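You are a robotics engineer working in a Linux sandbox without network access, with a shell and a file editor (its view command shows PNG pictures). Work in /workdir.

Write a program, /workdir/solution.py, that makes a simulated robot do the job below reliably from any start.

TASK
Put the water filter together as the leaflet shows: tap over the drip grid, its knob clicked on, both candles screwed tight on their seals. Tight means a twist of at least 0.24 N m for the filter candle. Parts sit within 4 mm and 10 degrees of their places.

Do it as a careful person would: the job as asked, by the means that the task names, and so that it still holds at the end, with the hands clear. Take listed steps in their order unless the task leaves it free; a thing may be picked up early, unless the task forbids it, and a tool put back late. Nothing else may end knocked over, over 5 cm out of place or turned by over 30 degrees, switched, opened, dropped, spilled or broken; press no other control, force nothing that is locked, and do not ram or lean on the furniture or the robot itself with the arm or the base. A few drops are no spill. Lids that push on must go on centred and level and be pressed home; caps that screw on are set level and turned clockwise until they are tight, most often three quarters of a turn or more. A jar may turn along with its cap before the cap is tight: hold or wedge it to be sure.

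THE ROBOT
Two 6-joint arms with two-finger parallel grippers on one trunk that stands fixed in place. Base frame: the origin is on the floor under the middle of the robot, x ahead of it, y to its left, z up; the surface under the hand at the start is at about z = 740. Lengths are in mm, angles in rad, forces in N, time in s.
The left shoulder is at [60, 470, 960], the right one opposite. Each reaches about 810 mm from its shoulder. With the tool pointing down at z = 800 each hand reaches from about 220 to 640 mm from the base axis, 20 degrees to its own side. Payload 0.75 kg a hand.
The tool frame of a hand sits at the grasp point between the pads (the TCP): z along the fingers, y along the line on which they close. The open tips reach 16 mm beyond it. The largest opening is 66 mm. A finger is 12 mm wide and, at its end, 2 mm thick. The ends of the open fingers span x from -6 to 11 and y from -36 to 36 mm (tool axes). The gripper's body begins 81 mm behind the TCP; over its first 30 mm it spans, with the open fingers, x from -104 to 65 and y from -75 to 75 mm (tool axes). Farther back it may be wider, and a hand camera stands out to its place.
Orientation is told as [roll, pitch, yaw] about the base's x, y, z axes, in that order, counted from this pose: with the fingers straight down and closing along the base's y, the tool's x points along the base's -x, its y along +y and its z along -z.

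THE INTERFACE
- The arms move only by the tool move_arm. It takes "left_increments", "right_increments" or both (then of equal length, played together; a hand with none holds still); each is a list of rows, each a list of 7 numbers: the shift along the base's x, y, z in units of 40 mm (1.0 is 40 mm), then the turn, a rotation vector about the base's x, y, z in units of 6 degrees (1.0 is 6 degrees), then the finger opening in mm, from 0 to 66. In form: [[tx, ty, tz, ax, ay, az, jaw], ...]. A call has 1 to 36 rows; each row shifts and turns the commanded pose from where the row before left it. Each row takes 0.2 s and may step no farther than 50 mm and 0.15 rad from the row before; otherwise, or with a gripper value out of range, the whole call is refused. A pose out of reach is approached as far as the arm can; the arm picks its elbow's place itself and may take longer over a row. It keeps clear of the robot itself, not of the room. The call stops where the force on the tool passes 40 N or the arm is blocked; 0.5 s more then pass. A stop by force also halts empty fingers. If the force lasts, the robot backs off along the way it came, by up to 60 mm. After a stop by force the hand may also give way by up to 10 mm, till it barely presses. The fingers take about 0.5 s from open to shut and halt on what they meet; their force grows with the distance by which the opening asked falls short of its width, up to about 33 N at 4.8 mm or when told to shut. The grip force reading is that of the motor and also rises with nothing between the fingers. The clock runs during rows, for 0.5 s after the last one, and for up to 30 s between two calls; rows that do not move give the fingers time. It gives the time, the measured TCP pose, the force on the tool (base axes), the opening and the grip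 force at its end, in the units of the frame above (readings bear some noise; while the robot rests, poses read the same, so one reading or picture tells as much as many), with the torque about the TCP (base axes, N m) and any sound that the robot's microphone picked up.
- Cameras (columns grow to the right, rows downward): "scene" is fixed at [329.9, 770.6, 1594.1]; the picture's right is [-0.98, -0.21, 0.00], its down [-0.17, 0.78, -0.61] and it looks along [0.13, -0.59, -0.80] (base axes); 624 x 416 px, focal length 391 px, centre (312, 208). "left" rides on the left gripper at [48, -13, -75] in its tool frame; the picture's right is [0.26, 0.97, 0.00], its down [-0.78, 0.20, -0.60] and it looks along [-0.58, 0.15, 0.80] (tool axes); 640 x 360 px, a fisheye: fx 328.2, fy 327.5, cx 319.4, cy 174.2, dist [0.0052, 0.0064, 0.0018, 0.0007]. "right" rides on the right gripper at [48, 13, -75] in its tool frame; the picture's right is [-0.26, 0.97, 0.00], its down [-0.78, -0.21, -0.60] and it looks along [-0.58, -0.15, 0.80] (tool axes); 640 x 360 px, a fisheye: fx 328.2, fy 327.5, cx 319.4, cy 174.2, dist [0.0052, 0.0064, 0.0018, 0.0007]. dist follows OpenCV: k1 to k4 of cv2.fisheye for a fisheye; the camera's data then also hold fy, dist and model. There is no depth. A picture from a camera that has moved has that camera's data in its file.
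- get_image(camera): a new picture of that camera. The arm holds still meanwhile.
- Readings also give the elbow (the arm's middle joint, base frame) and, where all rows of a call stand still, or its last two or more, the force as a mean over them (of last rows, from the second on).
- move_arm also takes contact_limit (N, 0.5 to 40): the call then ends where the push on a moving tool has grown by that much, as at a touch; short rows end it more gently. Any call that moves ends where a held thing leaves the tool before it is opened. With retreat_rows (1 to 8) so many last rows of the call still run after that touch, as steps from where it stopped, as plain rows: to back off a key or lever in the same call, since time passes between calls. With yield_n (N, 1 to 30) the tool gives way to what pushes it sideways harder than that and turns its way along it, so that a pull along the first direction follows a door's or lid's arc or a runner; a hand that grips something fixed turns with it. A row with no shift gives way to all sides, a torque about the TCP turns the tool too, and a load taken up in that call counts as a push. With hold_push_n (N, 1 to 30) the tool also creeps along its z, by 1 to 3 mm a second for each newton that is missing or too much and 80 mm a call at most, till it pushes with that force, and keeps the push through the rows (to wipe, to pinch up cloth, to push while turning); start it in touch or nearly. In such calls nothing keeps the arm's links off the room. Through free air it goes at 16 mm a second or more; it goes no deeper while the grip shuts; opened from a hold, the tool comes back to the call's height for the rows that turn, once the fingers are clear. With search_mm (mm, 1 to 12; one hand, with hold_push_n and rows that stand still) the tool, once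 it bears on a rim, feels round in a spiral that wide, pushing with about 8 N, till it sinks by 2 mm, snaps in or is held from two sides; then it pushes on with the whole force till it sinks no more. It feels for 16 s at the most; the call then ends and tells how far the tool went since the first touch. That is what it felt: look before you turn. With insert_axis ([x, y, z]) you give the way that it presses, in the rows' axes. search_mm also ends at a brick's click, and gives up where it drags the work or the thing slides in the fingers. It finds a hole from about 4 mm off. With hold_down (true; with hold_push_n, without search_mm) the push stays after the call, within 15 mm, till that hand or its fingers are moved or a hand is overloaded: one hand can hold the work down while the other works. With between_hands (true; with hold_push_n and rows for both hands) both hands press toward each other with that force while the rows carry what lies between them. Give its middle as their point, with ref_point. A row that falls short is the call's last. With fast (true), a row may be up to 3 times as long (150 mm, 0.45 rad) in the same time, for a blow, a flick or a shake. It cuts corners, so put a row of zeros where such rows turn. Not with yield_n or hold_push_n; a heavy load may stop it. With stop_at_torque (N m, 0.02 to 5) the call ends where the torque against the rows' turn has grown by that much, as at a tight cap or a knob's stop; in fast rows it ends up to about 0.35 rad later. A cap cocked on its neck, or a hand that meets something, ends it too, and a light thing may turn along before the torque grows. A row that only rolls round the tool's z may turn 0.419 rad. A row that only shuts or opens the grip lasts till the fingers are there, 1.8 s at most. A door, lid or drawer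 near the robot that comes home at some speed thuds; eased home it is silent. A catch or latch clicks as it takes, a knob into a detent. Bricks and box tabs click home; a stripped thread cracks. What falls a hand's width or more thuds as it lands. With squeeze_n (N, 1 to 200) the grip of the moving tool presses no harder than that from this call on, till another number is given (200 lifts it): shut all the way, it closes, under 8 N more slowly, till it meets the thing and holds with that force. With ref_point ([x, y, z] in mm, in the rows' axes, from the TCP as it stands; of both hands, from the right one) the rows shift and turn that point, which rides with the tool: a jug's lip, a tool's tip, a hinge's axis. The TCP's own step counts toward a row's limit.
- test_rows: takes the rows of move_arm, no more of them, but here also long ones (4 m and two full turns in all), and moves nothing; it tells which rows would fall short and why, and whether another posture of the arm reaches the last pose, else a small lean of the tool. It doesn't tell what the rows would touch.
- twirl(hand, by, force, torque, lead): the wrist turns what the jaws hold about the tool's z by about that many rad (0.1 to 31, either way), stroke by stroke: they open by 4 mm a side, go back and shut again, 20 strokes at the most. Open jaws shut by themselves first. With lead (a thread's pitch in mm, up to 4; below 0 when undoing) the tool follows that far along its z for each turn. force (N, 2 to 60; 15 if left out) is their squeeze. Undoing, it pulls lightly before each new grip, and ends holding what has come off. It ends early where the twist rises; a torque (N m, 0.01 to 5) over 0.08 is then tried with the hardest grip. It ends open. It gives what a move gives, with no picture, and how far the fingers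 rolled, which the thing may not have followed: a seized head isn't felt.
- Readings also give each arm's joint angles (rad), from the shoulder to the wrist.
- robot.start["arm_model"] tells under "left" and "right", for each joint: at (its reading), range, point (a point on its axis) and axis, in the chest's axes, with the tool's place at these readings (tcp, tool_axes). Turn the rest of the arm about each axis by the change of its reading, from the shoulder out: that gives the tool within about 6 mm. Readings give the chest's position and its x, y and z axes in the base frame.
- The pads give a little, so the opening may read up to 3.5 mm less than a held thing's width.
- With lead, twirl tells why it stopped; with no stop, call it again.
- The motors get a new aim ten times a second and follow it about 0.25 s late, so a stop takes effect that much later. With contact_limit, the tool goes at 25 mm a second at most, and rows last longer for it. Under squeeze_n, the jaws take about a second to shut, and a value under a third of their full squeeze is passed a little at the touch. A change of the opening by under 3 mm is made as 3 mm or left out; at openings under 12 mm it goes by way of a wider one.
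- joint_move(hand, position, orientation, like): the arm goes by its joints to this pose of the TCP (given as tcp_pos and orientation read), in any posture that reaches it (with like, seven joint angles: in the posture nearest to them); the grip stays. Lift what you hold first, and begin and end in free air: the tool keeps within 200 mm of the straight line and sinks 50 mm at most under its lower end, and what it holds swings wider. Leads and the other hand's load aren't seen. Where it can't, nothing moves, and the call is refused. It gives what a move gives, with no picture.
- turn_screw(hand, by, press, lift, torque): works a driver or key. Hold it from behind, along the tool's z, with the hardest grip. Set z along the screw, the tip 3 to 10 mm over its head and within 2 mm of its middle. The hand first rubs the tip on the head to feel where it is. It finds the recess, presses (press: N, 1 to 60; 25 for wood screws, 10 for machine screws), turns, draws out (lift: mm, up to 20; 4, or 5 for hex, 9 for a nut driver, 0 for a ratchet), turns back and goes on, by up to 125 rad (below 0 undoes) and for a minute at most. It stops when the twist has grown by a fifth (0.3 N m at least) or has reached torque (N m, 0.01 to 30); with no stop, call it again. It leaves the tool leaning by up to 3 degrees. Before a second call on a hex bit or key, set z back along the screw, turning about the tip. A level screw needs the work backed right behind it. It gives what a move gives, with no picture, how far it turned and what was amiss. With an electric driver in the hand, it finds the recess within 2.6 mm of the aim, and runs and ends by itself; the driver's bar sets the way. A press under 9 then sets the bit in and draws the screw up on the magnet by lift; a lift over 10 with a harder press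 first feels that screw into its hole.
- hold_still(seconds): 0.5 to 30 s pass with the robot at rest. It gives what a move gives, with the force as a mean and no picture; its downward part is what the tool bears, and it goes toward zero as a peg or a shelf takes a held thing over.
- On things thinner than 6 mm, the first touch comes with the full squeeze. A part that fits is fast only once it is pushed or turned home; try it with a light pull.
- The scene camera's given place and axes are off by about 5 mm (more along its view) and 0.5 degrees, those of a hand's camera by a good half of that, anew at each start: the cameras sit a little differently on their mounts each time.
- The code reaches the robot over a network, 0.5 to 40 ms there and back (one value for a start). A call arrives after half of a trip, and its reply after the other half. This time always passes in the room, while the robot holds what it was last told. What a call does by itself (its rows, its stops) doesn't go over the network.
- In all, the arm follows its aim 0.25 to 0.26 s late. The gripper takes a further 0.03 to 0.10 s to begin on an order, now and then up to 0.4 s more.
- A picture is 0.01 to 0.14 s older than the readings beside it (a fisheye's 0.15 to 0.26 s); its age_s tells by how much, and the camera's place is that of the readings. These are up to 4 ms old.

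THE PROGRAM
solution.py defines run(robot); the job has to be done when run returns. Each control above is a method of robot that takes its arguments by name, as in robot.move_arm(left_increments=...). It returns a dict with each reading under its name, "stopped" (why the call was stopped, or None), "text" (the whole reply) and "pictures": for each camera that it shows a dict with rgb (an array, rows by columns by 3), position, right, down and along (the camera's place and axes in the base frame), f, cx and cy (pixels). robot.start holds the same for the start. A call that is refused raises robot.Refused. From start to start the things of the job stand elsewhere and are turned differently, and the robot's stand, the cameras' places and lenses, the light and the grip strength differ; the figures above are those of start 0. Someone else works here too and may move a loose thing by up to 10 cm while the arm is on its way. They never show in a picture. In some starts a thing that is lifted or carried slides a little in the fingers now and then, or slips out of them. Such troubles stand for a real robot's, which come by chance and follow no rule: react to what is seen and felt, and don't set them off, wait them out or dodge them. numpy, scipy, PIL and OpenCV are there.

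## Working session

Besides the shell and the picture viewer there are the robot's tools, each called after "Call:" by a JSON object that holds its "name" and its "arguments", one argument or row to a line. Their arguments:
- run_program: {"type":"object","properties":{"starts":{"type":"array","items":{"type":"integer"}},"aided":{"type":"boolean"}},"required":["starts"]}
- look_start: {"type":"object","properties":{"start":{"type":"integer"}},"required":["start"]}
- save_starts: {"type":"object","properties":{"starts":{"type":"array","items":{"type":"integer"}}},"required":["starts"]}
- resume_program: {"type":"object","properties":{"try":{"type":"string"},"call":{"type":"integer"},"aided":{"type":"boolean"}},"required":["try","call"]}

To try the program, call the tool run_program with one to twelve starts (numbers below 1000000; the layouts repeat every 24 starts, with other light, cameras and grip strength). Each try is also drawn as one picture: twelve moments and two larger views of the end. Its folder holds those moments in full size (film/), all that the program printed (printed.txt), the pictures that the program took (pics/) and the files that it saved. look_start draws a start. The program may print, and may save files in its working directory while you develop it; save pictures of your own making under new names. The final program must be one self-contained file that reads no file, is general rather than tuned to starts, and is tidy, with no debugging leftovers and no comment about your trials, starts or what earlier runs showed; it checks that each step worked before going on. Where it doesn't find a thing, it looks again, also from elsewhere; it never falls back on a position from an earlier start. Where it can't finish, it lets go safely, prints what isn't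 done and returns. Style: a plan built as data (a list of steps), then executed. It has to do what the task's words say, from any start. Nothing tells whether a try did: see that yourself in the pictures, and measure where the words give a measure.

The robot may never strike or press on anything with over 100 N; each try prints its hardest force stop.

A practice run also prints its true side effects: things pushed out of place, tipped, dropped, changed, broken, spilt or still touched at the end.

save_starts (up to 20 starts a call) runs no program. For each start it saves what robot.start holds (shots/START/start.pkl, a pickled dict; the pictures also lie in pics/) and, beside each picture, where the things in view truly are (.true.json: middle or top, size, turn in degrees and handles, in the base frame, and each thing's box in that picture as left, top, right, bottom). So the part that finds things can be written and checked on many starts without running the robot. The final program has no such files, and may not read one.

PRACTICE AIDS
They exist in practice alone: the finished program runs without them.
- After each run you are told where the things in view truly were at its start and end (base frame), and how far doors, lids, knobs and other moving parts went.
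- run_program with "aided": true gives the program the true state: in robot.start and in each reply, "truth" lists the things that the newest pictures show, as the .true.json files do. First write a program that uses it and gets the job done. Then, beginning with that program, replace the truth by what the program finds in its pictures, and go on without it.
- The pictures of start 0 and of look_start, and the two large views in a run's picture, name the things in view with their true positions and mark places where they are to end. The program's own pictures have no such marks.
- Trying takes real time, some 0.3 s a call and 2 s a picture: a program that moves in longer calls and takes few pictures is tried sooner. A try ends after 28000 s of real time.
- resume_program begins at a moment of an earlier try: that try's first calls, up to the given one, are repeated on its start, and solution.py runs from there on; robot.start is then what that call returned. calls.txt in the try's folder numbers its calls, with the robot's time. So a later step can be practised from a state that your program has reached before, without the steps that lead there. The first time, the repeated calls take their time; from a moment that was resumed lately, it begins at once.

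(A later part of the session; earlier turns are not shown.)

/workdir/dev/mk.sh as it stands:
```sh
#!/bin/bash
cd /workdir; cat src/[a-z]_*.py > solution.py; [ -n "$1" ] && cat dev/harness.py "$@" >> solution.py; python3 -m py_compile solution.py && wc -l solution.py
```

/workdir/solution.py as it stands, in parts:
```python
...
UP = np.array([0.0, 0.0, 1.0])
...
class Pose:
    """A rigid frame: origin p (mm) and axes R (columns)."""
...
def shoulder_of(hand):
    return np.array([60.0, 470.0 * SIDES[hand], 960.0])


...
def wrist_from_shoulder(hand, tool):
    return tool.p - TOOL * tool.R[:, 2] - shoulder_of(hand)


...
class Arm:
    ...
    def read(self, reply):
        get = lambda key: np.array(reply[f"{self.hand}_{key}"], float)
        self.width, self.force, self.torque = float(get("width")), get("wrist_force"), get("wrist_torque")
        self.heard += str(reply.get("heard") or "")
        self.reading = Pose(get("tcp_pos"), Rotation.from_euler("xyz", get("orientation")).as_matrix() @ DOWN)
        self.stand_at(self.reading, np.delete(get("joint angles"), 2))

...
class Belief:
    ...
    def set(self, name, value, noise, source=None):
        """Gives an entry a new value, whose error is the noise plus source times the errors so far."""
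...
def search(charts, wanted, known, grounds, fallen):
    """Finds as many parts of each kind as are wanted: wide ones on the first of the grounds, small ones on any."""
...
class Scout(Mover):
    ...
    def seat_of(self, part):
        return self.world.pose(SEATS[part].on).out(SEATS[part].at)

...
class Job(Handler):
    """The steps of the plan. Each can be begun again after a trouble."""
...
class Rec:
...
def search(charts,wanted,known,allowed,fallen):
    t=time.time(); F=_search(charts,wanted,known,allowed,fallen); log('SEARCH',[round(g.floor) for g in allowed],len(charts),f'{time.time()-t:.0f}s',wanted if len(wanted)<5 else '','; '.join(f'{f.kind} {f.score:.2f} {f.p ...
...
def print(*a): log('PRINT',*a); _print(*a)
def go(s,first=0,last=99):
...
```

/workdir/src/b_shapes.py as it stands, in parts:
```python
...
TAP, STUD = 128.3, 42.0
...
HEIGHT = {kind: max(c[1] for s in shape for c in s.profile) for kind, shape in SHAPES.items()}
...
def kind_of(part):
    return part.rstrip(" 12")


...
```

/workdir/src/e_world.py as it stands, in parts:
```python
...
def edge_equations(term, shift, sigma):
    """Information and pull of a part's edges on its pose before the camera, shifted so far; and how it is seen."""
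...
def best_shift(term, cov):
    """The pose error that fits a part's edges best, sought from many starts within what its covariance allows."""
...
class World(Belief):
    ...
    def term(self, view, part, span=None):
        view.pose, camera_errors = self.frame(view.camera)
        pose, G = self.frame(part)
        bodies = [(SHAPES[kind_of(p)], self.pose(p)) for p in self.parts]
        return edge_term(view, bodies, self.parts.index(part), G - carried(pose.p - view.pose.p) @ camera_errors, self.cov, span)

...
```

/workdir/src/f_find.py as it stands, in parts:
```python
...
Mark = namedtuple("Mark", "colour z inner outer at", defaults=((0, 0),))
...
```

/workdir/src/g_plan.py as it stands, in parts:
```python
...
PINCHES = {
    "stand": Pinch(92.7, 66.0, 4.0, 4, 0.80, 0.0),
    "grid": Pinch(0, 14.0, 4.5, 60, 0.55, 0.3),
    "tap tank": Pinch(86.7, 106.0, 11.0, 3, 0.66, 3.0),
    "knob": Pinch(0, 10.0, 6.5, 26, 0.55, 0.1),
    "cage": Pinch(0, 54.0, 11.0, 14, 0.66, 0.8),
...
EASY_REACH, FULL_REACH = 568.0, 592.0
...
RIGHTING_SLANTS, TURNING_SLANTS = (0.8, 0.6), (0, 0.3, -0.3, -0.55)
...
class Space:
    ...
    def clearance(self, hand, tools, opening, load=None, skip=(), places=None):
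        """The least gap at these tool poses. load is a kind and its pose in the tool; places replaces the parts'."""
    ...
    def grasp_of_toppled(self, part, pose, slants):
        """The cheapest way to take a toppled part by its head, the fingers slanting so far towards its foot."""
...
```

```bash
cd /workdir; grep  "#####\|SEARCH\|PRINT\|STEP\|SET_DOWN\|PICK\|SEEK\|setup\|Error\|FAULT" runs/047_start3001/dev.txt | cut -c1-170 | head -150
```

```text
   0 #39 ##### DROP cage on dish [-30, -42] 45
   0 #39 PICK cage Grasp(hand='left', bearing=4.4505895925855405, side=1, lean=0)
  30 #58 SEEK ['cage']
  42 #61 SEARCH [0, 4, 5, 11, 18] 2 6s ['cage'] cage 0.46 [405. 410.] 0.00 a0 tilt 0.00
  42 #61 PICK cage Grasp(hand='left', bearing=4.4505895925855405, side=1, lean=0)
  58 #70 SET_DOWN cage [469 299 740]
  74 #77 ##### RECOVERED
  79 #80 ##### DROP candle 1 on lid [45, 25] 40
  79 #80 PICK candle 1 Grasp(hand='right', bearing=5.235987755982989, side=1, lean=0.13)
  85 #82 setup trouble the candle 1 is not where it was
  88 #83 SEEK ['candle 1']
  97 #86 SEARCH [0] 2 2s ['candle'] candle 0.71 [502.  -8.] 0.00 a0 tilt 0.00
  97 #86 ##### RECOVERED
 102 #89 ##### DROP candle 1 on lid [40, 45] 40
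 102 #89 PICK candle 1 Grasp(hand='right', bearing=5.497787143782138, side=1, lean=0.39)
 136 #107 SEEK ['candle 1']
 156 #110 SEARCH [0, 4, 5, 11, 18] 2 13s ['candle'] candle 0.63 [ 462. -215.] 0.00 a0 tilt 0.02
 156 #110 PICK candle 1 Grasp(hand='right', bearing=5.235987755982989, side=1, lean=0)
 181 #119 SET_DOWN candle 1 [483 -47 740]
 200 #126 ##### RECOVERED
 206 #129 ##### DROP seal 1 on lid [-25, 20] 50
 207 #129 PICK seal 1 Grasp(hand='right', bearing=5.497787143782138, side=1, lean=0)
 243 #147 SEEK ['seal 1']
 251 #150 SEARCH [0, 4, 5, 11, 18] 2 2s ['seal'] seal 0.58 [ 383. -251.] 0.00 a0 tilt 0.00
 252 #150 PICK seal 1 Grasp(hand='right', bearing=4.1887902047863905, side=1, lean=0)
 270 #158 SET_DOWN seal 1 [355 -10 740]
 289 #165 ##### RECOVERED
 296 #168 ##### DROP seal 2 on candle tank [-40, 0] 110
 296 #168 PICK seal 2 Grasp(hand='right', bearing=4.71238898038469, side=1, lean=0.39)
 333 #188 SEEK ['seal 2']
 344 #191 SEARCH [0, 4, 5, 11, 18] 2 3s ['seal'] seal 0.51 [ 625. -151.] -0.00 a0 tilt 0.00
 345 #191 ##### RECOVERED
 350 #194 STEP 2 draw the stand within reach of both hands clock 
 353 #195 SEEK ['seal 2']
 363 #198 SEARCH [0, 4, 5, 11, 18] 2 2s ['seal'] seal 0.53 [ 625. -151.] -0.00 a0 tilt 0.00
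 365 #198 PICK candle tank Grasp(hand='right', bearing=2.6179938779914944, side=-1, lean=0.39)
 383 #206 SET_DOWN candle tank [ 682 -448  740]
 397 #209 PRINT Trouble in 'draw the stand within reach of both hands': the seal 2 is not where it was
 401 #211 SET_DOWN candle tank [ 667 -433  740]
 416 #219 SEEK ['seal 2']
 424 #222 SEARCH [0, 4, 5, 11, 18] 2 2s ['seal'] seal 0.56 [ 627. -435.] 0.00 a0 tilt 0.00
 426 #222 PICK seal 2 Grasp(hand='right', bearing=1.832595714594046, side=1, lean=0)
 447 #231 SET_DOWN seal 2 [ 400 -100  740]
 470 #236 PRINT Trouble in 'draw the stand within reach of both hands': the lid is not where it was
 474 #238 SET_DOWN seal 2 [ 400 -100  740]
 493 #247 PICK lid Grasp(hand='right', bearing=5.235987755982989, side=1, lean=0)
 507 #254 PRINT Trouble in 'draw the stand within reach of both hands': the right hand was stopped in row 7 (right hand): the held thing left the tool; the commanded pose
 518 #262 PICK lid Grasp(hand='right', bearing=5.235987755982989, side=1, lean=0)
 533 #270 SET_DOWN lid [ 428 -357  740]
 553 #279 PICK cage Grasp(hand='left', bearing=3.926990816987241, side=1, lean=0)
 571 #287 SET_DOWN cage [334  74 740]
 599 #297 PICK cage Grasp(hand='right', bearing=5.759586531581287, side=1, lean=0.26)
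 618 #306 SET_DOWN cage [ 559 -226  740]
 639 #314 PICK candle 1 Grasp(hand='right', bearing=5.235987755982989, side=1, lean=0.26)
 655 #323 SET_DOWN candle 1 [ 513 -497  740]
 676 #331 PICK seal 1 Grasp(hand='right', bearing=4.974188368183839, side=1, lean=-0.13)
 693 #341 SET_DOWN seal 1 [ 370 -505  740]
 717 #349 PICK seal 2 Grasp(hand='right', bearing=5.235987755982989, side=1, lean=0.13)
 733 #357 SET_DOWN seal 2 [ 565 -340  740]
 787 #381 STEP 3 set the tap tank on the stand, its tap over the grid clock 
 790 #382 PICK tap tank Grasp(hand='left', bearing=3.4033920413889427, side=1, lean=0.52)
 838 #405 FAULT tap tank 0.71 [3.2 1.1] tilt 0.005 yaw -2.2
 838 #405 STEP 4 see that the tap is over the grid clock 
 878 #421 STEP 5 click the knob on the tap clock 
 883 #424 PICK knob Grasp(hand='left', bearing=2.8797932657906435, side=1, lean=0.39)
 965 #456 STEP 6 turn the tap true over the grid clock 
 996 #470 STEP 7 set the stone cage in the tap tank clock 
1003 #473 PICK cage Grasp(hand='right', bearing=5.235987755982989, side=1, lean=0)
1040 #490 FAULT cage 0.27 [ 1.2 -0.9] tilt 0.014 yaw 154.2
1040 #490 STEP 8 set the middle dish on the tap tank clock 
1045 #493 PICK dish Grasp(hand='left', bearing=5.759586531581287, side=1, lean=0.52)
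1098 #515 FAULT dish 0.41 [ 1.9 -0.2] tilt 0.005 yaw 32.8
1098 #515 STEP 9 hang the cartridge in the dish clock 
1100 #516 PICK cartridge Grasp(hand='left', bearing=3.926990816987241, side=1, lean=0.65)
1153 #537 FAULT cartridge 0.14 [0.6 0.5] tilt 0.005 yaw 168.1
1153 #537 STEP 10 set the candle tank on the dish clock 
1161 #540 PICK candle tank Grasp(hand='right', bearing=2.356194490192345, side=-1, lean=0)
1209 #558 FAULT candle tank 0.23 [ 0.1 -0.9] tilt 0.004 yaw -89.6
1209 #558 STEP 11 put a seal on the first stud clock 
1211 #559 PICK seal 1 Grasp(hand='right', bearing=4.974188368183839, side=1, lean=0)
1270 #582 FAULT seal 1 0.12 [ 0.5 -0.5] tilt 0.005 yaw -100.6
1270 #582 STEP 12 put a seal on the second stud clock 
1273 #583 PICK seal 2 Grasp(hand='right', bearing=5.235987755982989, side=1, lean=-0.13)
1330 #607 FAULT seal 2 0.04 [ 0.2 -0.4] tilt 0.003 yaw -145.5
```

```bash
cd /workdir; cat > dev/r.py <<'E'
def run(robot):
    go(Job(Rec(robot)))
E
dev/mk.sh; python - <<'E'
import ast,re,collections
s=open('/workdir/solution.py').read(); t=ast.parse(s)
words=collections.Counter(re.findall(r'[A-Za-z_]\w*',re.sub(r'""".*?"""|#[^\n]*','',s,flags=re.S)))
names=set()
for n in ast.walk(t):
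    if isinstance(n,(ast.FunctionDef,ast.ClassDef)): names.add(n.name); 
    if isinstance(n,ast.FunctionDef):
        used={x.id for x in ast.walk(n) if isinstance(x,ast.Name) and isinstance(x.ctx,ast.Load)}
        for a in n.args.args:
            if a.arg not in used and a.arg!='self': print('unused arg',n.name,a.arg)
        for x in ast.walk(n):
            if isinstance(x,ast.Name) and isinstance(x.ctx,ast.Store) and x.id not in used and x.id!='_': print('unused local',n.name,x.id)
    if isinstance(n,ast.Name) and isinstance(n.ctx,ast.Store): names.add(n.id)
    if isinstance(n,ast.Attribute) and isinstance(n.ctx,ast.Store): names.add(n.attr)
    if isinstance(n,ast.alias): names.add(n.asname or n.name)
print('once:',[n for n in names if words[n]<2])
L=s.split('\n'); print(len(L),[(i+1,len(l)) for i,l in enumerate(L) if len(l)>120])
print([l for l in L if re.search(r'open\(|pickle|truth|debug|TODO|start \d|import os',l)])
E
```

```text
2365 solution.py
once: ['__matmul__']
2366 [(107, 121), (195, 121), (262, 121), (424, 121), (871, 129), (900, 121), (941, 121), (947, 126), (979, 125), (1011, 121), (1170, 121), (1246, 123), (1307, 123), (1324, 121), (1476, 123), (1492, 125), (1495, 125), (1504, 124), (1530, 127), (1533, 122), (1969, 129), (2009, 126)]
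[]
```

```bash
cd /workdir; cat src/a_geom.py src/d_arm.py src/e_world.py
```

```text
"""Assembles the gravity water filter in the order of its leaflet, with two arms and three cameras."""
from collections import namedtuple
from itertools import combinations, product

import cv2
import numpy as np
from scipy.linalg import block_diag
from scipy.optimize import linear_sum_assignment
from scipy.spatial import cKDTree
from scipy.spatial.transform import Rotation

UP = np.array([0.0, 0.0, 1.0])
TABLE = 740.0


# ---------------------------------------------------------------- poses

def turn(w):
    return Rotation.from_rotvec(w).as_matrix()


def turn_of(R):
    return Rotation.from_matrix(R).as_rotvec()


def about_y(a):
    c, s = np.cos(a), np.sin(a)
    return np.array([[c, 0, s], [0, 1, 0], [-s, 0, c]])


def about_z(a):
    c, s = np.cos(a), np.sin(a)
    return np.array([[c, -s, 0], [s, c, 0], [0, 0, 1]])


def wrap(a):
    return (a + np.pi) % (2 * np.pi) - np.pi


def unit(v):
    return v / (np.linalg.norm(v, axis=-1, keepdims=True) + 1e-12)


def bearing(v):
    return float(np.arctan2(v[1], v[0]))


def level(a):
    return np.array([np.cos(a), np.sin(a), 0.0])


class Pose:
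    """A rigid frame: origin p (mm) and axes R (columns)."""

    def __init__(self, p=(0, 0, 0), R=None):
        self.p = np.array(p, float)
        self.R = np.eye(3) if R is None else np.array(R, float)

    def __matmul__(self, other):
        return Pose(self.p + self.R @ other.p, self.R @ other.R)

    def inv(self):
        return Pose(-self.R.T @ self.p, self.R.T)

    def out(self, points):
        return np.asarray(points, float) @ self.R.T + self.p

    def into(self, points):
        return (np.asarray(points, float) - self.p) @ self.R

    def moved(self, shift, w=(0, 0, 0)):
        return Pose(self.p + shift, turn(w) @ self.R)

    def up(self, height):
        return Pose(self.p + height * UP, self.R)

    def to(self, other):
        """Shift and rotation vector that lead from this pose to the other."""
        return np.r_[other.p - self.p, turn_of(other.R @ self.R.T)]

    @property
    def yaw(self):
        return bearing(self.R[:, 0])

    @property
    def tilt(self):
        return float(np.arccos(np.clip(self.R[2, 2], -1, 1)))


# ---------------------------------------------------------------- the arms

SIDES = {"left": 1.0, "right": -1.0}
UPPER, FORE, TOOL, BEND = 305.94, 300.0, 199.7, 0.1974
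LOWEST = np.array([-2.9, -1.7, 0.42, -2.2, 0.3, -2.95])
HIGHEST = np.array([2.9, 1.19, 2.9, 2.2, 2.16, 2.95])
DOWN = np.diag([-1.0, 1.0, -1.0])
STIFFNESS = np.array([90.0, 140.0, 260.0, 40.0, 40.0, 13.0]) * 1000
FRICTION = np.array([3.0, 18.0, 9.0, 3.0, 3.5, 3.5]) / 1000
NOT_WORTH_MOVING = np.array([0.6, 1.2, 0.9, 1.8, 1.8, 2.5]) / 1000

Chain = namedtuple("Chain", "tool jacobian shoulder elbow wrist")


def shoulder_of(hand):
    return np.array([60.0, 470.0 * SIDES[hand], 960.0])


def chain(hand, q):
    s, shoulder = -SIDES[hand], shoulder_of(hand)
    waist = about_z(s * q[0])
    elbow = shoulder + UPPER * waist @ about_y(q[1] + BEND)[:, 2]
    fore = waist @ about_y(q[1] + q[2]) @ about_z(s * q[3])
    wrist = elbow + FORE * fore[:, 2]
    R = fore @ about_y(q[4]) @ about_z(s * q[5])
    p = wrist + TOOL * R[:, 2]
    axes = np.array([s * UP, waist[:, 1], waist[:, 1], s * fore[:, 2], fore[:, 1], s * R[:, 2]])
    levers = p - np.array([shoulder, shoulder, elbow, wrist, wrist, wrist])
    return Chain(Pose(p, R), np.vstack([np.cross(axes, levers).T, axes.T]), shoulder, elbow, wrist)


def wrist_from_shoulder(hand, tool):
    return tool.p - TOOL * tool.R[:, 2] - shoulder_of(hand)


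def joints_for(hand, tool):
    """Joint angles for a tool pose; where it is too far, those of the stretched arm."""
    s, w = -SIDES[hand], wrist_from_shoulder(hand, tool)
    bend = np.arccos(np.clip((w @ w - UPPER ** 2 - FORE ** 2) / (2 * UPPER * FORE), -1, 1))
    rise = np.arctan2(np.hypot(w[0], w[1]), w[2]) - np.arctan2(FORE * np.sin(bend), UPPER + FORE * np.cos(bend))
    M = (about_z(bearing(w)) @ about_y(rise + bend)).T @ tool.R
    return np.array([s * bearing(w), rise - BEND, bend + BEND, s * np.arctan2(M[1, 2], M[0, 2]),
                     np.arccos(np.clip(M[2, 2], -1, 1)), s * np.arctan2(M[2, 1], -M[2, 0])])


def within_range(q):
    return bool(((q > LOWEST) & (q < HIGHEST)).all())


def tool_axes(heading, lean=0.0):
    """Fingers down, then tipped by lean towards the heading; they close across that heading."""
    return about_z(heading) @ about_y(-lean) @ DOWN


def gravity_levers(q):
    return np.array([0, np.sin(q[1] + BEND), np.sin(q[1] + q[2]), 0, np.sin(q[1] + q[2] + q[4]), 0])


def sag(q):
    """How far each joint rests beyond its command under the arm's own weight."""
    g = gravity_levers(q)
    return np.array([0, 0.017 * g[1] + 0.013 * g[2], 0.007 * g[2], 0, 0.003 * g[4], 0])


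class Arm:
    """One arm in the terms of its own readings. It leads each joint's command by its sag and friction."""

    def __init__(self, robot, hand):
        self.robot, self.hand, self.partner = robot, hand, None
        self.q, self.sense, self.travelled = None, np.zeros(6), 0.0
        self.lead = np.array([-FRICTION, FRICTION])
        self.jaw, self.load, self.heard = 66.0, np.zeros(6), ""
        self.read(robot.start)
        self.guess_aim()

    def read(self, reply):
        get = lambda key: np.array(reply[f"{self.hand}_{key}"], float)
        self.width, self.force, self.torque = float(get("width")), get("wrist_force"), get("wrist_torque")
        self.heard += str(reply.get("heard") or "")
        self.reading = Pose(get("tcp_pos"), Rotation.from_euler("xyz", get("orientation")).as_matrix() @ DOWN)
        self.stand_at(self.reading, np.delete(get("joint angles"), 2))

    def stand_at(self, reading, q):
        c = chain(self.hand, q)
        scale = np.array([10, 10, 10, 1000, 1000, 1000])
        A = np.vstack([c.jacobian * scale[:, None], 700 * np.eye(6)])
        q = q + np.linalg.lstsq(A, np.r_[c.tool.to(reading) * scale, np.zeros(6)], rcond=None)[0]
        if self.q is not None:
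            self.sense = np.clip(self.sense + (q - self.q) / 0.002, -1, 1)
            self.travelled += np.abs(q - self.q).max()
        self.q = q

    def aim_for(self, q, sense=0, wrench=0):
        """The command that brings the joints to rest at q, moving in this sense and pushing with this wrench."""
        lead = self.lead.mean(0) + sense * (self.lead[1] - self.lead[0]) / 2
        give = chain(self.hand, q).jacobian.T @ (self.load + wrench) / STIFFNESS
        return chain(self.hand, q - sag(q) + lead + give).tool

    def guess_aim(self):
        self.aim, self.aim_known = self.aim_for(self.q), False

    def reset(self, q):
        """Goes to these joint angles by a move that sets the command outright."""
        self.lead = np.array([-FRICTION, FRICTION])
        aim = self.aim_for(q)
        angles = Rotation.from_matrix(aim.R @ DOWN).as_euler("xyz")
        self.read(self.robot.joint_move(hand=self.hand, position=aim.p.tolist(), orientation=angles.tolist(),
                                        like=np.insert(q, 2, 0).tolist()))
        self.aim, self.aim_known = aim, True

    def play(self, rows, **options):
        """Runs rows; tells why they were stopped, if they were. A stop changes the commands of both arms."""
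        for i in range(0, len(rows), 36):
            reply = self.robot.move_arm(**{f"{self.hand}_increments": rows[i:i + 36]}, **options)
            self.read(reply)
            if reply["stopped"]:
                self.partner.read(reply)
                self.partner.guess_aim()
            if reply["stopped"] or any("out of reach" in key for key in reply):
                self.guess_aim()
                break
        return reply["stopped"] or ""

    def send(self, aims, jaws=None, **options):
        rows = []
        for aim, self.jaw in zip(aims, jaws or [self.jaw] * len(aims)):
            d = self.aim.to(aim)
            n = int(max(np.linalg.norm(d[:3]) / 49, np.linalg.norm(d[3:]) / 0.148)) + 1
            rows += [np.r_[d[:3] / n / 40, np.degrees(d[3:]) / n / 6, self.jaw].tolist()] * n
            self.aim = aim
        return self.play(rows, **options)

    def follow(self, path, wrench=None, learn=0.0):
        """Runs through these joint angles, a row for each; with a wrench the tool then keeps pushing with it."""
        at, sense, aims, aim = self.q.copy(), np.zeros(6), [], self.aim_for
        for q in path:
            moving = np.abs(q - at) > NOT_WORTH_MOVING
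            sense, at = np.where(moving, np.sign(q - at), sense), np.where(moving, q, at)
            aims += [aim(at, sense)] if aims else [aim(self.q, 0.7 * sense), aim(at, sense)]
        if wrench is None:
            aims += [aims[-1], aim(at)]
        else:
            aims += [aim(at, sense, share * np.array(wrench)) for share in (0.25, 0.5, 0.75, 1, 1)]
        stopped = self.send(aims)
        if not stopped:
            miss = np.clip(at - self.q, -0.012, 0.012) * learn * np.abs(sense)
            self.lead += miss * np.where(sense == np.array([[-1], [1]]), 1.0, 0.6)
        return stopped

    def roll(self, angle):
        """Turns the tool about its own axis, by the last joint alone; after a long turn it waits for the wrist."""
        n = int(abs(angle) / 0.41) + 1
        row = np.r_[0, 0, 0, self.aim.R[:, 2] * np.degrees(angle) / n / 6, self.jaw].tolist()
        self.aim = self.aim @ Pose(R=about_z(angle))
        return self.play([row] * n + [[0.0] * 6 + [self.jaw]] * (2 if n > 4 else 0))

    def grip(self, opening, **options):
        self.jaw = float(opening)
        return self.send([self.aim] * 4, **options)

    def relax(self, opening):
        """Takes the strain off the joints, then opens the fingers."""
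        return self.send([self.aim_for(self.q)] * 6, jaws=[self.jaw] * 2 + [opening] * 4)


# ---------------------------------------------------------------- what is believed about arms, cameras and parts

def carried(lever):
    """Maps the shift and turn of a frame to those of a point that rides on it at this lever."""
    M = np.eye(6)
    M[:3, 3:] = np.cross(np.eye(3), lever).T
    return M


def twice(R):
    return np.kron(np.eye(2), R)


def spread(sideways, upward, tilt, spin):
    return np.diag(np.array([sideways, sideways, upward, tilt, tilt, spin], float) ** 2)


class Belief:
    """Named poses and vectors with the joint covariance of their errors: an extended Kalman filter."""

    def __init__(self):
        self.value, self.index, self.cov = {}, {}, np.zeros((0, 0))

    def rows(self, name):
        return np.eye(len(self.cov))[self.index[name]]

    def set(self, name, value, noise, source=None):
        """Gives an entry a new value, whose error is the noise plus source times the errors so far."""
        if name not in self.index:
            self.index[name] = slice(len(self.cov), len(self.cov) + len(noise))
            self.cov = np.pad(self.cov, (0, len(noise)))
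        F = np.eye(len(self.cov))
        F[self.index[name]] = 0 if source is None else np.pad(source, ((0, 0), (0, len(F) - source.shape[1])))
        self.cov = F @ self.cov @ F.T
        self.cov[self.index[name], self.index[name]] += noise
        self.value[name] = value

    def shifted(self, dx):
        steps = {name: dx[i] for name, i in self.index.items()}
        return {name: v.moved(steps[name][:3], steps[name][3:]) if isinstance(v, Pose) else v + steps[name]
                for name, v in self.value.items()}

    def gain(self, G, information):
        return np.linalg.solve(np.eye(len(G)) + G @ self.cov @ G.T @ information, G @ self.cov).T

    def update(self, G, information, pull):
        """Takes in a measurement of G times the errors, given as information matrix and information vector."""
        K = self.gain(G, information)
        self.value = self.shifted(K @ pull)
        self.cov = self.cov - K @ information @ G @ self.cov
        self.cov = (self.cov + self.cov.T) / 2

    def observe(self, G, residual, sigma):
        information = np.diag(np.broadcast_to(1 / np.square(sigma), len(G)))
        self.update(G, information, information @ residual)


Term = namedtuple("Term", "edges A G offsets strengths contrast aside")
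# samples: how much of a part's edges is in view. match: the share of them that is found. aside: how many of those
# belong to its tray, tap or studs, which alone tell the way it faces.
Sighting = namedtuple("Sighting", "samples match aside")
UNSEEN = Sighting(0, 0.0, 0)
PLAY = 0.0013
MODEL_ERROR = spread(0.2, 0.4, 0.003, 0.004)


def edge_term(view, bodies, index, G, cov, span=None):
    """The edges of bodies[index] as equations in its pose before the camera, whose error is G times that of cov."""
    e, (shape, pose) = edges_of(view, bodies, index), bodies[index]
    if len(e.uv) < 6:
        return None
    points = pose.out(e.points)
    g = twist_jacobian(view, view.pose.into(points), e.normal)[:, :3] @ view.pose.R.T
    A = np.hstack([g, np.cross(points - pose.p, g)])
    if span is None:
        span = int(np.clip(3 * np.sqrt(((A @ (G @ cov @ G.T)) * A).sum(1).max()) + 3, 4, 45))
    contrast = np.minimum(np.linalg.norm(np.log((e.outside + 10) / (e.inside + 10)), axis=1) / 0.6, 1) ** 2
    aside = np.array([any(solid.at) for solid in shape])[e.source[:, 0].astype(int)]
    return Term(e, A, G, *peaks(view, e, span, 3 + span // 12), contrast, aside)


def edge_equations(term, shift, sigma):
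    """Information and pull of a part's edges on its pose before the camera, shifted so far; and how it is seen."""
    r, w = likeliest(term.offsets, term.strengths, term.A @ shift, sigma)
    match = (w * term.contrast).sum() / (term.contrast.sum() + 1e-9)
    if w[term.aside].sum() < max(6, 0.3 * term.aside.sum()):
        w = w * ~term.aside
    weighted = term.A.T * w / (3 * sigma ** 2)
    soften = np.linalg.inv(np.eye(6) + weighted @ term.A @ MODEL_ERROR)
    return (soften @ weighted @ term.A, soften @ weighted @ (r + term.A @ shift),
            Sighting(term.contrast.sum(), match, w[term.aside].sum()))


def best_shift(term, cov):
    """The pose error that fits a part's edges best, sought from many starts within what its covariance allows."""
    values, vectors = np.linalg.eigh(cov)
    root = vectors * np.sqrt(np.maximum(values, 0))
    B = term.A @ root
    blur = np.linalg.norm(B, axis=1)
    u = np.random.default_rng(0).normal(size=(48 if blur.max() > 2 else 6, 6)) * 1.3
    u[0] = 0
    for sigma in np.repeat(np.geomspace(np.maximum(0.8, 0.4 * blur), 0.8, 4), 3, axis=0):
        r, w = likeliest(term.offsets, term.strengths, u @ B.T, sigma[:, None])
        weighted = B.T * w[:, None] / sigma ** 2
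        u = u + np.linalg.solve(weighted @ B + np.eye(6), weighted @ r[..., None] - u[..., None])[..., 0]
    return root @ u[((w * (0.2 + term.contrast)).sum(1) - 0.5 * (u * u).sum(1)).argmax()]


class World(Belief):
    """The true places of the tools, the cameras and the parts, as far as readings and pictures tell them."""

    def __init__(self, robot, arms):
        super().__init__()
        self.robot, self.arms = robot, arms
        self.holder, self.stated_mount = {}, {}
        self.set("scene", View(robot.start["pictures"]["scene"]).pose, spread(5, 7, 0.009, 0.009))
        for hand, arm in arms.items():
            offsets, flex = [0.015, 0.01, 0.01, 0.045, 0.035, 0.045], [0.004] * 6
            backlash = -np.array([0.4, 1.2, 1.5, 0.8, 1.3, 0.6]) / 1000
            self.set((hand, "joints"), np.r_[np.zeros(12), backlash], np.diag(np.r_[offsets, flex, [0.0007] * 6] ** 2))
            self.set((hand, "play"), np.zeros(6), PLAY ** 2 * np.eye(6))
            self.set((hand, "shift"), np.zeros(3), np.diag([64.0, 64.0, 16.0]))
            self.set((hand, "mount"), nominal_mount(SIDES[hand]), spread(2.5, 2.5, 0.0035, 0.0035))
            self.observe(self.frame(hand)[1][:3], np.zeros(3), 4.0)
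            self.stated_mount[hand] = arm.reading.inv() @ View(robot.start["pictures"][hand]).pose

    # ---- frames

    def joint_error(self, hand, q, sense):
        features = np.hstack([np.eye(6), np.diag(gravity_levers(q)), np.diag(sense)])
        return features @ self.value[hand, "joints"] + self.value[hand, "play"], features

    def links(self, hand, q):
        """The true chain of an arm at the readings q."""
        c = chain(hand, q + self.joint_error(hand, q, self.arms[hand].sense)[0])
        return c._replace(tool=c.tool.moved(self.value[hand, "shift"]))

    def readings_for(self, hand, tool):
        """The joint readings at which the tool truly has this pose."""
        q, arm = joints_for(hand, tool.moved(-self.value[hand, "shift"])), self.arms[hand]
        way = q - self.joint_error(hand, q, arm.sense)[0] - arm.q
        return q - self.joint_error(hand, q, np.where(np.abs(way) > 0.004, np.sign(way), arm.sense))[0]

    def frame(self, name):
        """The pose of a tool, camera or part in the room, and how it depends on the errors."""
        if name in SIDES:
            arm = self.arms[name]
            c, features = self.links(name, arm.q), self.joint_error(name, arm.q, arm.sense)[1]
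            G = c.jacobian @ (features @ self.rows((name, "joints")) + self.rows((name, "play")))
            G[:3] += self.rows((name, "shift"))
            return c.tool, G
        hand = name[0] if isinstance(name, tuple) else self.holder.get(name)
        if hand is None:
            return self.value[name], self.rows(name)
        tool, G = self.frame(hand)
        return tool @ self.value[name], carried(tool.R @ self.value[name].p) @ G + twice(tool.R) @ self.rows(name)

    def pose(self, name):
        if name in SIDES:
            return self.links(name, self.arms[name].q).tool
        return self.pose(self.holder[name]) @ self.value[name] if self.holder.get(name) else self.value[name]

    @property
    def parts(self):
        return list(self.holder)

    def held_by(self, hand):
        return next((part for part, holder in self.holder.items() if holder == hand), None)

    # ---- changes

    def put(self, part, pose, noise, on=None):
        """The part now stands at this pose; on names the part or tool from which its place and tilt were reckoned."""
        source = None
        if on is not None:
            base, G = self.frame(on)
            source = np.diag([1, 1, 1, 1, 1, 0]) @ carried(pose.p - base.p) @ G
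        self.holder[part] = None
        self.set(part, pose, noise, source)

    def put_down(self, part, pose, doubt, floor=0.0):
        """The part now rests below this pose, on the table or on a floor so far above it."""
        lie = ON_ITS_SIDE.get(kind_of(part), UPRIGHT) if toppled(pose) else UPRIGHT
        unevenness = 2.0 if floor else 0.8 if lie.tilt else 0.2
        self.put(part, resting(lie, pose.out(lie.bulk * UP), pose.R, floor),
                 spread(doubt, unevenness, unevenness ** 2 / 100, doubt / 70))

    def forget(self, parts):
        self.holder = {part: hand for part, hand in self.holder.items() if part not in parts}

    def hold(self, part, hand, pose_in_tool):
        self.holder[part] = hand
        self.set(part, pose_in_tool, np.zeros((6, 6)))

    def loosen(self, name, noise):
        """Adds doubt to a pose; a held part turns about the point between the pads."""
        M = carried(self.value[name].p) if self.holder.get(name) else np.eye(6)
        self.cov[self.index[name], self.index[name]] += M @ noise @ M.T

    def loosen_together(self, parts, noise):
        """Adds a doubt that these parts share, as if they turned about the first of them."""
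        S = np.zeros((len(self.cov), 6))
        for part in parts:
            S[self.index[part]] = carried(self.value[part].p - self.value[parts[0]].p)
        self.cov += S @ noise @ S.T

    def age_play(self):
        for hand, arm in self.arms.items():
            kept, arm.travelled = np.exp(-arm.travelled / 0.25), 0.0
            self.set((hand, "play"), kept * self.value[hand, "play"], (1 - kept ** 2) * PLAY ** 2 * np.eye(6),
                     kept * self.rows((hand, "play")))

    # ---- pictures

    def take(self, camera):
        """A new picture; that of a hand's camera also tells where its arm has come to rest."""
        picture = self.robot.get_image(camera=camera)["pictures"][camera]
        view = View(picture, (camera, "mount") if camera in SIDES else camera)
        if camera in SIDES:
            self.arms[camera].stand_at(view.pose @ self.stated_mount[camera].inv(), self.arms[camera].q)
        self.age_play()
        return view

    def hide_robot(self, view):
        view.pose, view.free = self.frame(view.camera)[0], np.ones_like(view.free)
        for hand, arm in self.arms.items():
            c, hulls = self.links(hand, arm.q), finger_hulls(arm.width)
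            own = view.camera == (hand, "mount")
            hulls = [c.tool.out(hull) for hull in (hulls if own else hulls + PALM_HULLS)]
            limbs = [(c.shoulder, c.elbow, 70), (c.elbow, c.wrist, 45), (c.wrist, c.tool.out([0, 0, -110]), 45)]
            blank_out(view, hulls + ([] if own else [limb_hull(*limb) for limb in limbs]), 4)

    def term(self, view, part, span=None):
        view.pose, camera_errors = self.frame(view.camera)
        pose, G = self.frame(part)
        bodies = [(SHAPES[kind_of(p)], self.pose(p)) for p in self.parts]
        return edge_term(view, bodies, self.parts.index(part), G - carried(pose.p - view.pose.p) @ camera_errors, self.cov, span)

    def swing_camera(self, view):
        """Finds the turn of a hand's camera at which all parts together fit best, while it is still far off."""
        terms = [(t.edges, self.pose(p)) for p in self.parts if (t := self.term(view, p, 4))]
        if not terms:
            return
        score = cv2.dilate(np.vstack([responses(view, e, 45)[0] for e, _ in terms]), np.ones((1, 3)))
        J = np.vstack([twist_jacobian(view, view.pose.into(p.out(e.points)), e.normal)[:, 3:] for e, p in terms])
        score, J = score[::1 + len(J) // 500], J[::1 + len(J) // 500]
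        fine, coarse = np.arange(-0.1, 0.101, 0.005), np.arange(-0.075, 0.076, 0.015)
        turns = np.stack(np.meshgrid(fine, fine, coarse), -1).reshape(-1, 3)
        totals = [score[np.arange(len(J)), np.clip(np.round(w @ J.T).astype(int) + 45, 0, 90)].sum(1)
                  for w in np.array_split(turns, 8)]
        best, G = -view.pose.R @ turns[np.concatenate(totals).argmax()], self.frame(view.camera)[1]
        self.observe(G, np.r_[0, 0, 0, best], np.array([6, 6, 6, 0.012, 0.012, 0.012]))

    def fit(self, view):
        """Corrects the belief by a picture, and tells how well each part was seen where it is now believed to be."""
        self.hide_robot(view)
        prior_value, prior_cov = dict(self.value), self.cov
        G = self.frame(view.camera)[1][3:]
        if view.camera != "scene" and np.trace(G @ self.cov @ G.T) > 0.02 ** 2:
            self.swing_camera(view)
        worth = {p: t.contrast.sum() for p in self.parts if (t := self.term(view, p, 4))}
        seen, trusted = {}, []
        for part in sorted(worth, key=worth.get, reverse=True):
            term = self.term(view, part)
            if term:
                information, pull, seen[part] = edge_equations(term, best_shift(term, term.G @ self.cov @ term.G.T), 0.8)
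                if seen[part].match > 0.3:
                    self.update(term.G, information, pull)
                    trusted.append(part)
        for sigma in (1.2, 0.7):
            terms = {p: t for p in trusted if (t := self.term(view, p, 4))}
            dx = np.zeros(len(self.cov))
            for name, v in prior_value.items():
                dx[self.index[name]] = v.to(self.value[name]) if isinstance(v, Pose) else self.value[name] - v
            self.value, self.cov = dict(prior_value), prior_cov
            if not terms:
                break
            G, shifts = np.vstack([t.G for t in terms.values()]), np.zeros((len(terms), 6))
            for _ in range(4):
                equations = [edge_equations(t, shift, sigma) for t, shift in zip(terms.values(), shifts)]
                information = block_diag(*[e[0] for e in equations])
                pull = np.concatenate([e[1] for e in equations]) + information @ G @ dx
                shifts = (G @ (self.gain(G, information) @ pull - dx)).reshape(-1, 6)
            self.update(G, information, pull)
            seen.update({p: e[2] for p, e in zip(terms, equations)})
        view.pose = self.frame(view.camera)[0]
        return seen

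    def measure_mount(self, hand, view):
        """Finds how a hand's camera sits, from its picture of the fingers; tells whether they were clear enough."""
        mount, fit = fit_mount(view, nominal_mount(SIDES[hand]), self.arms[hand].width)
        if fit > 0.7:
            self.observe(self.rows((hand, "mount")), self.value[hand, "mount"].to(mount),
                         np.array([0.3, 0.3, 0.5, 0.0025, 0.0025, 0.0025]))
        return fit > 0.7
```

```bash
cd /workdir; cp solution.py /tmp/before.py; awk 'length>120{print FILENAME":"FNR": "$0}' src/*.py
```

```text
src/b_shapes.py:20:         Solid(BLUE, [(0, 4.2, 0), (31.3, 4.2, 1), (31.3, 14.2, 1), (34.6, 14.2, 1), (34.6, 1, 1), (0, 1, 0)], (TAP, 0))],
src/b_shapes.py:108:         crossed = ((d[..., 1] < 0) != (d[..., 1] < run[:, 1])) & (d[..., 0] < d[..., 1] * run[:, 0] / (run[:, 1] + 1e-9))
src/c_vision.py:64:                 facing = np.array([n[0] * (far * np.cos(a - side) - r) + n[1] * (e[2] - z) > 0 for n in (before, after)])
src/c_vision.py:226:     return np.array([end + radius * (np.cos(t) * u + np.sin(t) * v) for end in (a, b) for t in np.arange(8) * np.pi / 4])
src/e_world.py:239:         return edge_term(view, bodies, self.parts.index(part), G - carried(pose.p - view.pose.p) @ camera_errors, self.cov, span)
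src/e_world.py:268:                 information, pull, seen[part] = edge_equations(term, best_shift(term, term.G @ self.cov @ term.G.T), 0.8)
src/f_find.py:12:     "tap tank": [Mark("ice", 8, 0, 80), Mark("ice", 110, 0, 80), Mark("ice", 60, 60, 82), Mark("not ice", 60, 125, 135)],
src/f_find.py:18:                     Mark("stud", 27, 0, 5, (-STUD, 0)), Mark("not blue", 27, 15, 24, (-STUD, 0)), Mark("not ice", 40, 0, 70)],
src/f_find.py:50:             "blue": ramp(blue, 0.38, 0.52) * ramp(red, -0.15, -0.28), "stud": ramp(blue, 0.2, 0.45) * ramp(red, -0.1, -0.24),
src/f_find.py:82:             total = sum(np.roll(layer, np.round(-about_z(yaw)[:2, :2] @ at).astype(int), (0, 1)) for at, layer in layers)
src/g_plan.py:31:                    + [FINGER_HULLS[2][1::4], [(26, 18, -50), (0, 16, -38), (-28, 7, -57), (18, 33, -70), (-6, 21, -70)]])
src/g_plan.py:107:     rise, reach = max(0.0, height - tool.p[2]), np.clip(np.linalg.norm(wrist_from_shoulder(hand, tool)), reach, FULL_REACH)
src/g_plan.py:168:         wanted = min(16, self.clearance(hand, [start], opening, load) - 1, self.clearance(hand, [goal], opening, load) - 1)
src/g_plan.py:185:             floor = min(t.out(load[1].out(HULLS[load[0]]) if load else [[0, 0, 16]])[:, 2].min() for t in across) - TABLE
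src/g_room.py:82:         return [(middle, radius + (15 if radius > 50 else 25)) for pose in ways for middle, radius in discs("stand", pose)]
src/g_room.py:98:         places = {p: pose for p, pose in places.items() if p not in moving or list(SEATS).index(p) < list(SEATS).index(part)}
src/g_room.py:101:         return self.space.best_move(part, source, target.up(seat.drop), turns, places, seat.entry - seat.drop + 8, seat.lean)
src/g_room.py:110:         parts += [p for p in self.loose() if p not in parts and self.way_to_seat(p, self.world.pose(p), parts).cost > HANDY]
src/g_room.py:136:         reach = np.min([np.linalg.norm(points - shoulder_of(h)[:2], axis=1) for h in users], 0) - PINCHES[kind_of(part)].radius
src/g_room.py:139:         cost = (np.maximum(reach - (560 if RADIUS[kind_of(part)] < 50 else 590), 0) / 25 + np.maximum(300 - reach, 0) / 40
src/i_skills.py:136:                 grasp = space.grasp_of_toppled(part, pose, RIGHTING_SLANTS) or space.grasp_of_toppled(part, pose, TURNING_SLANTS)
src/i_skills.py:176:         tips = lambda height: Pose(self.seat_of(part) + (HEIGHT[kind_of(part)] + height) * UP - tool.R @ [3.5, 0, 16], tool.R)
```

```bash
cd /workdir; python - <<'E'
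def brk(f,n,at,indent):
    L=open(f).read().split('\n'); l=L[n-1]; i=l.rindex(at); assert len(l)>120
    L[n-1]=l[:i].rstrip()+'\0'+' '*indent+l[i:]; open(f,'w').write('\n'.join(L))
def rep(f,n,new):
    L=open(f).read().split('\n'); assert len(L[n-1])>120; L[n-1]=new.replace('\n','\0'); open(f,'w').write('\n'.join(L))
brk('src/b_shapes.py',20,'(TAP, 0))]',14)
rep('src/b_shapes.py',108,'''        crossed = (((d[..., 1] < 0) != (d[..., 1] < run[:, 1]))
                   & (d[..., 0] < d[..., 1] * run[:, 0] / (run[:, 1] + 1e-9)))''')
brk('src/c_vision.py',64,'for n in',35)
brk('src/c_vision.py',226,'for end in',21)
brk('src/e_world.py',239,'self.cov, span',25)
rep('src/e_world.py',268,'''                information, pull, seen[part] = edge_equations(
                    term, best_shift(term, term.G @ self.cov @ term.G.T), 0.8)''')
brk('src/f_find.py',12,'Mark("not ice"',17)
brk('src/f_find.py',18,'Mark("not ice"',20)
brk('src/f_find.py',50,'"stud"',12)
brk('src/f_find.py',82,'for at, layer',24)
brk('src/g_plan.py',31,'[(26, 18',22)
rep('src/g_plan.py',107,'''    rise, reach = (max(0.0, height - tool.p[2]),
                   np.clip(np.linalg.norm(wrist_from_shoulder(hand, tool)), reach, FULL_REACH))''')
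brk('src/g_plan.py',168,'self.clearance(hand, [goal]',21)
brk('src/g_plan.py',185,'for t in across',24)
brk('src/g_room.py',82,'for pose in ways',16)
brk('src/g_room.py',98,'if p not in',18)
brk('src/g_room.py',101,'seat.entry - seat.drop',36)
brk('src/g_room.py',110,'if p not in',18)
rep('src/g_room.py',136,'''        reach = (np.min([np.linalg.norm(points - shoulder_of(h)[:2], axis=1) for h in users], 0)
                 - PINCHES[kind_of(part)].radius)''')
brk('src/g_room.py',139,'+ np.maximum(300',16)
rep('src/i_skills.py',136,'''                grasp = (space.grasp_of_toppled(part, pose, RIGHTING_SLANTS)
                         or space.grasp_of_toppled(part, pose, TURNING_SLANTS))''')
rep('src/i_skills.py',176,'''        tips = lambda height: Pose(
            self.seat_of(part) + (HEIGHT[kind_of(part)] + height) * UP - tool.R @ [3.5, 0, 16], tool.R)''')
import glob
for f in glob.glob('src/*.py'):
    s=open(f).read(); open(f,'w').write(s.replace('\0','\n'))
E
dev/mk.sh; python - <<'E'
import ast
a,b=(ast.dump(ast.parse(open(f).read())) for f in('/tmp/before.py','/workdir/solution.py')); print('same tree',a==b, max(map(len,open('/workdir/solution.py').read().split('\n'))))
E
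cp solution.py dev/solution_048.py; cp -r src dev/src_bak10; md5sum solution.py
```

```text
2387 solution.py
same tree True 120
d04e70214694f1f1158dbdbda1f2c8cd  solution.py
```

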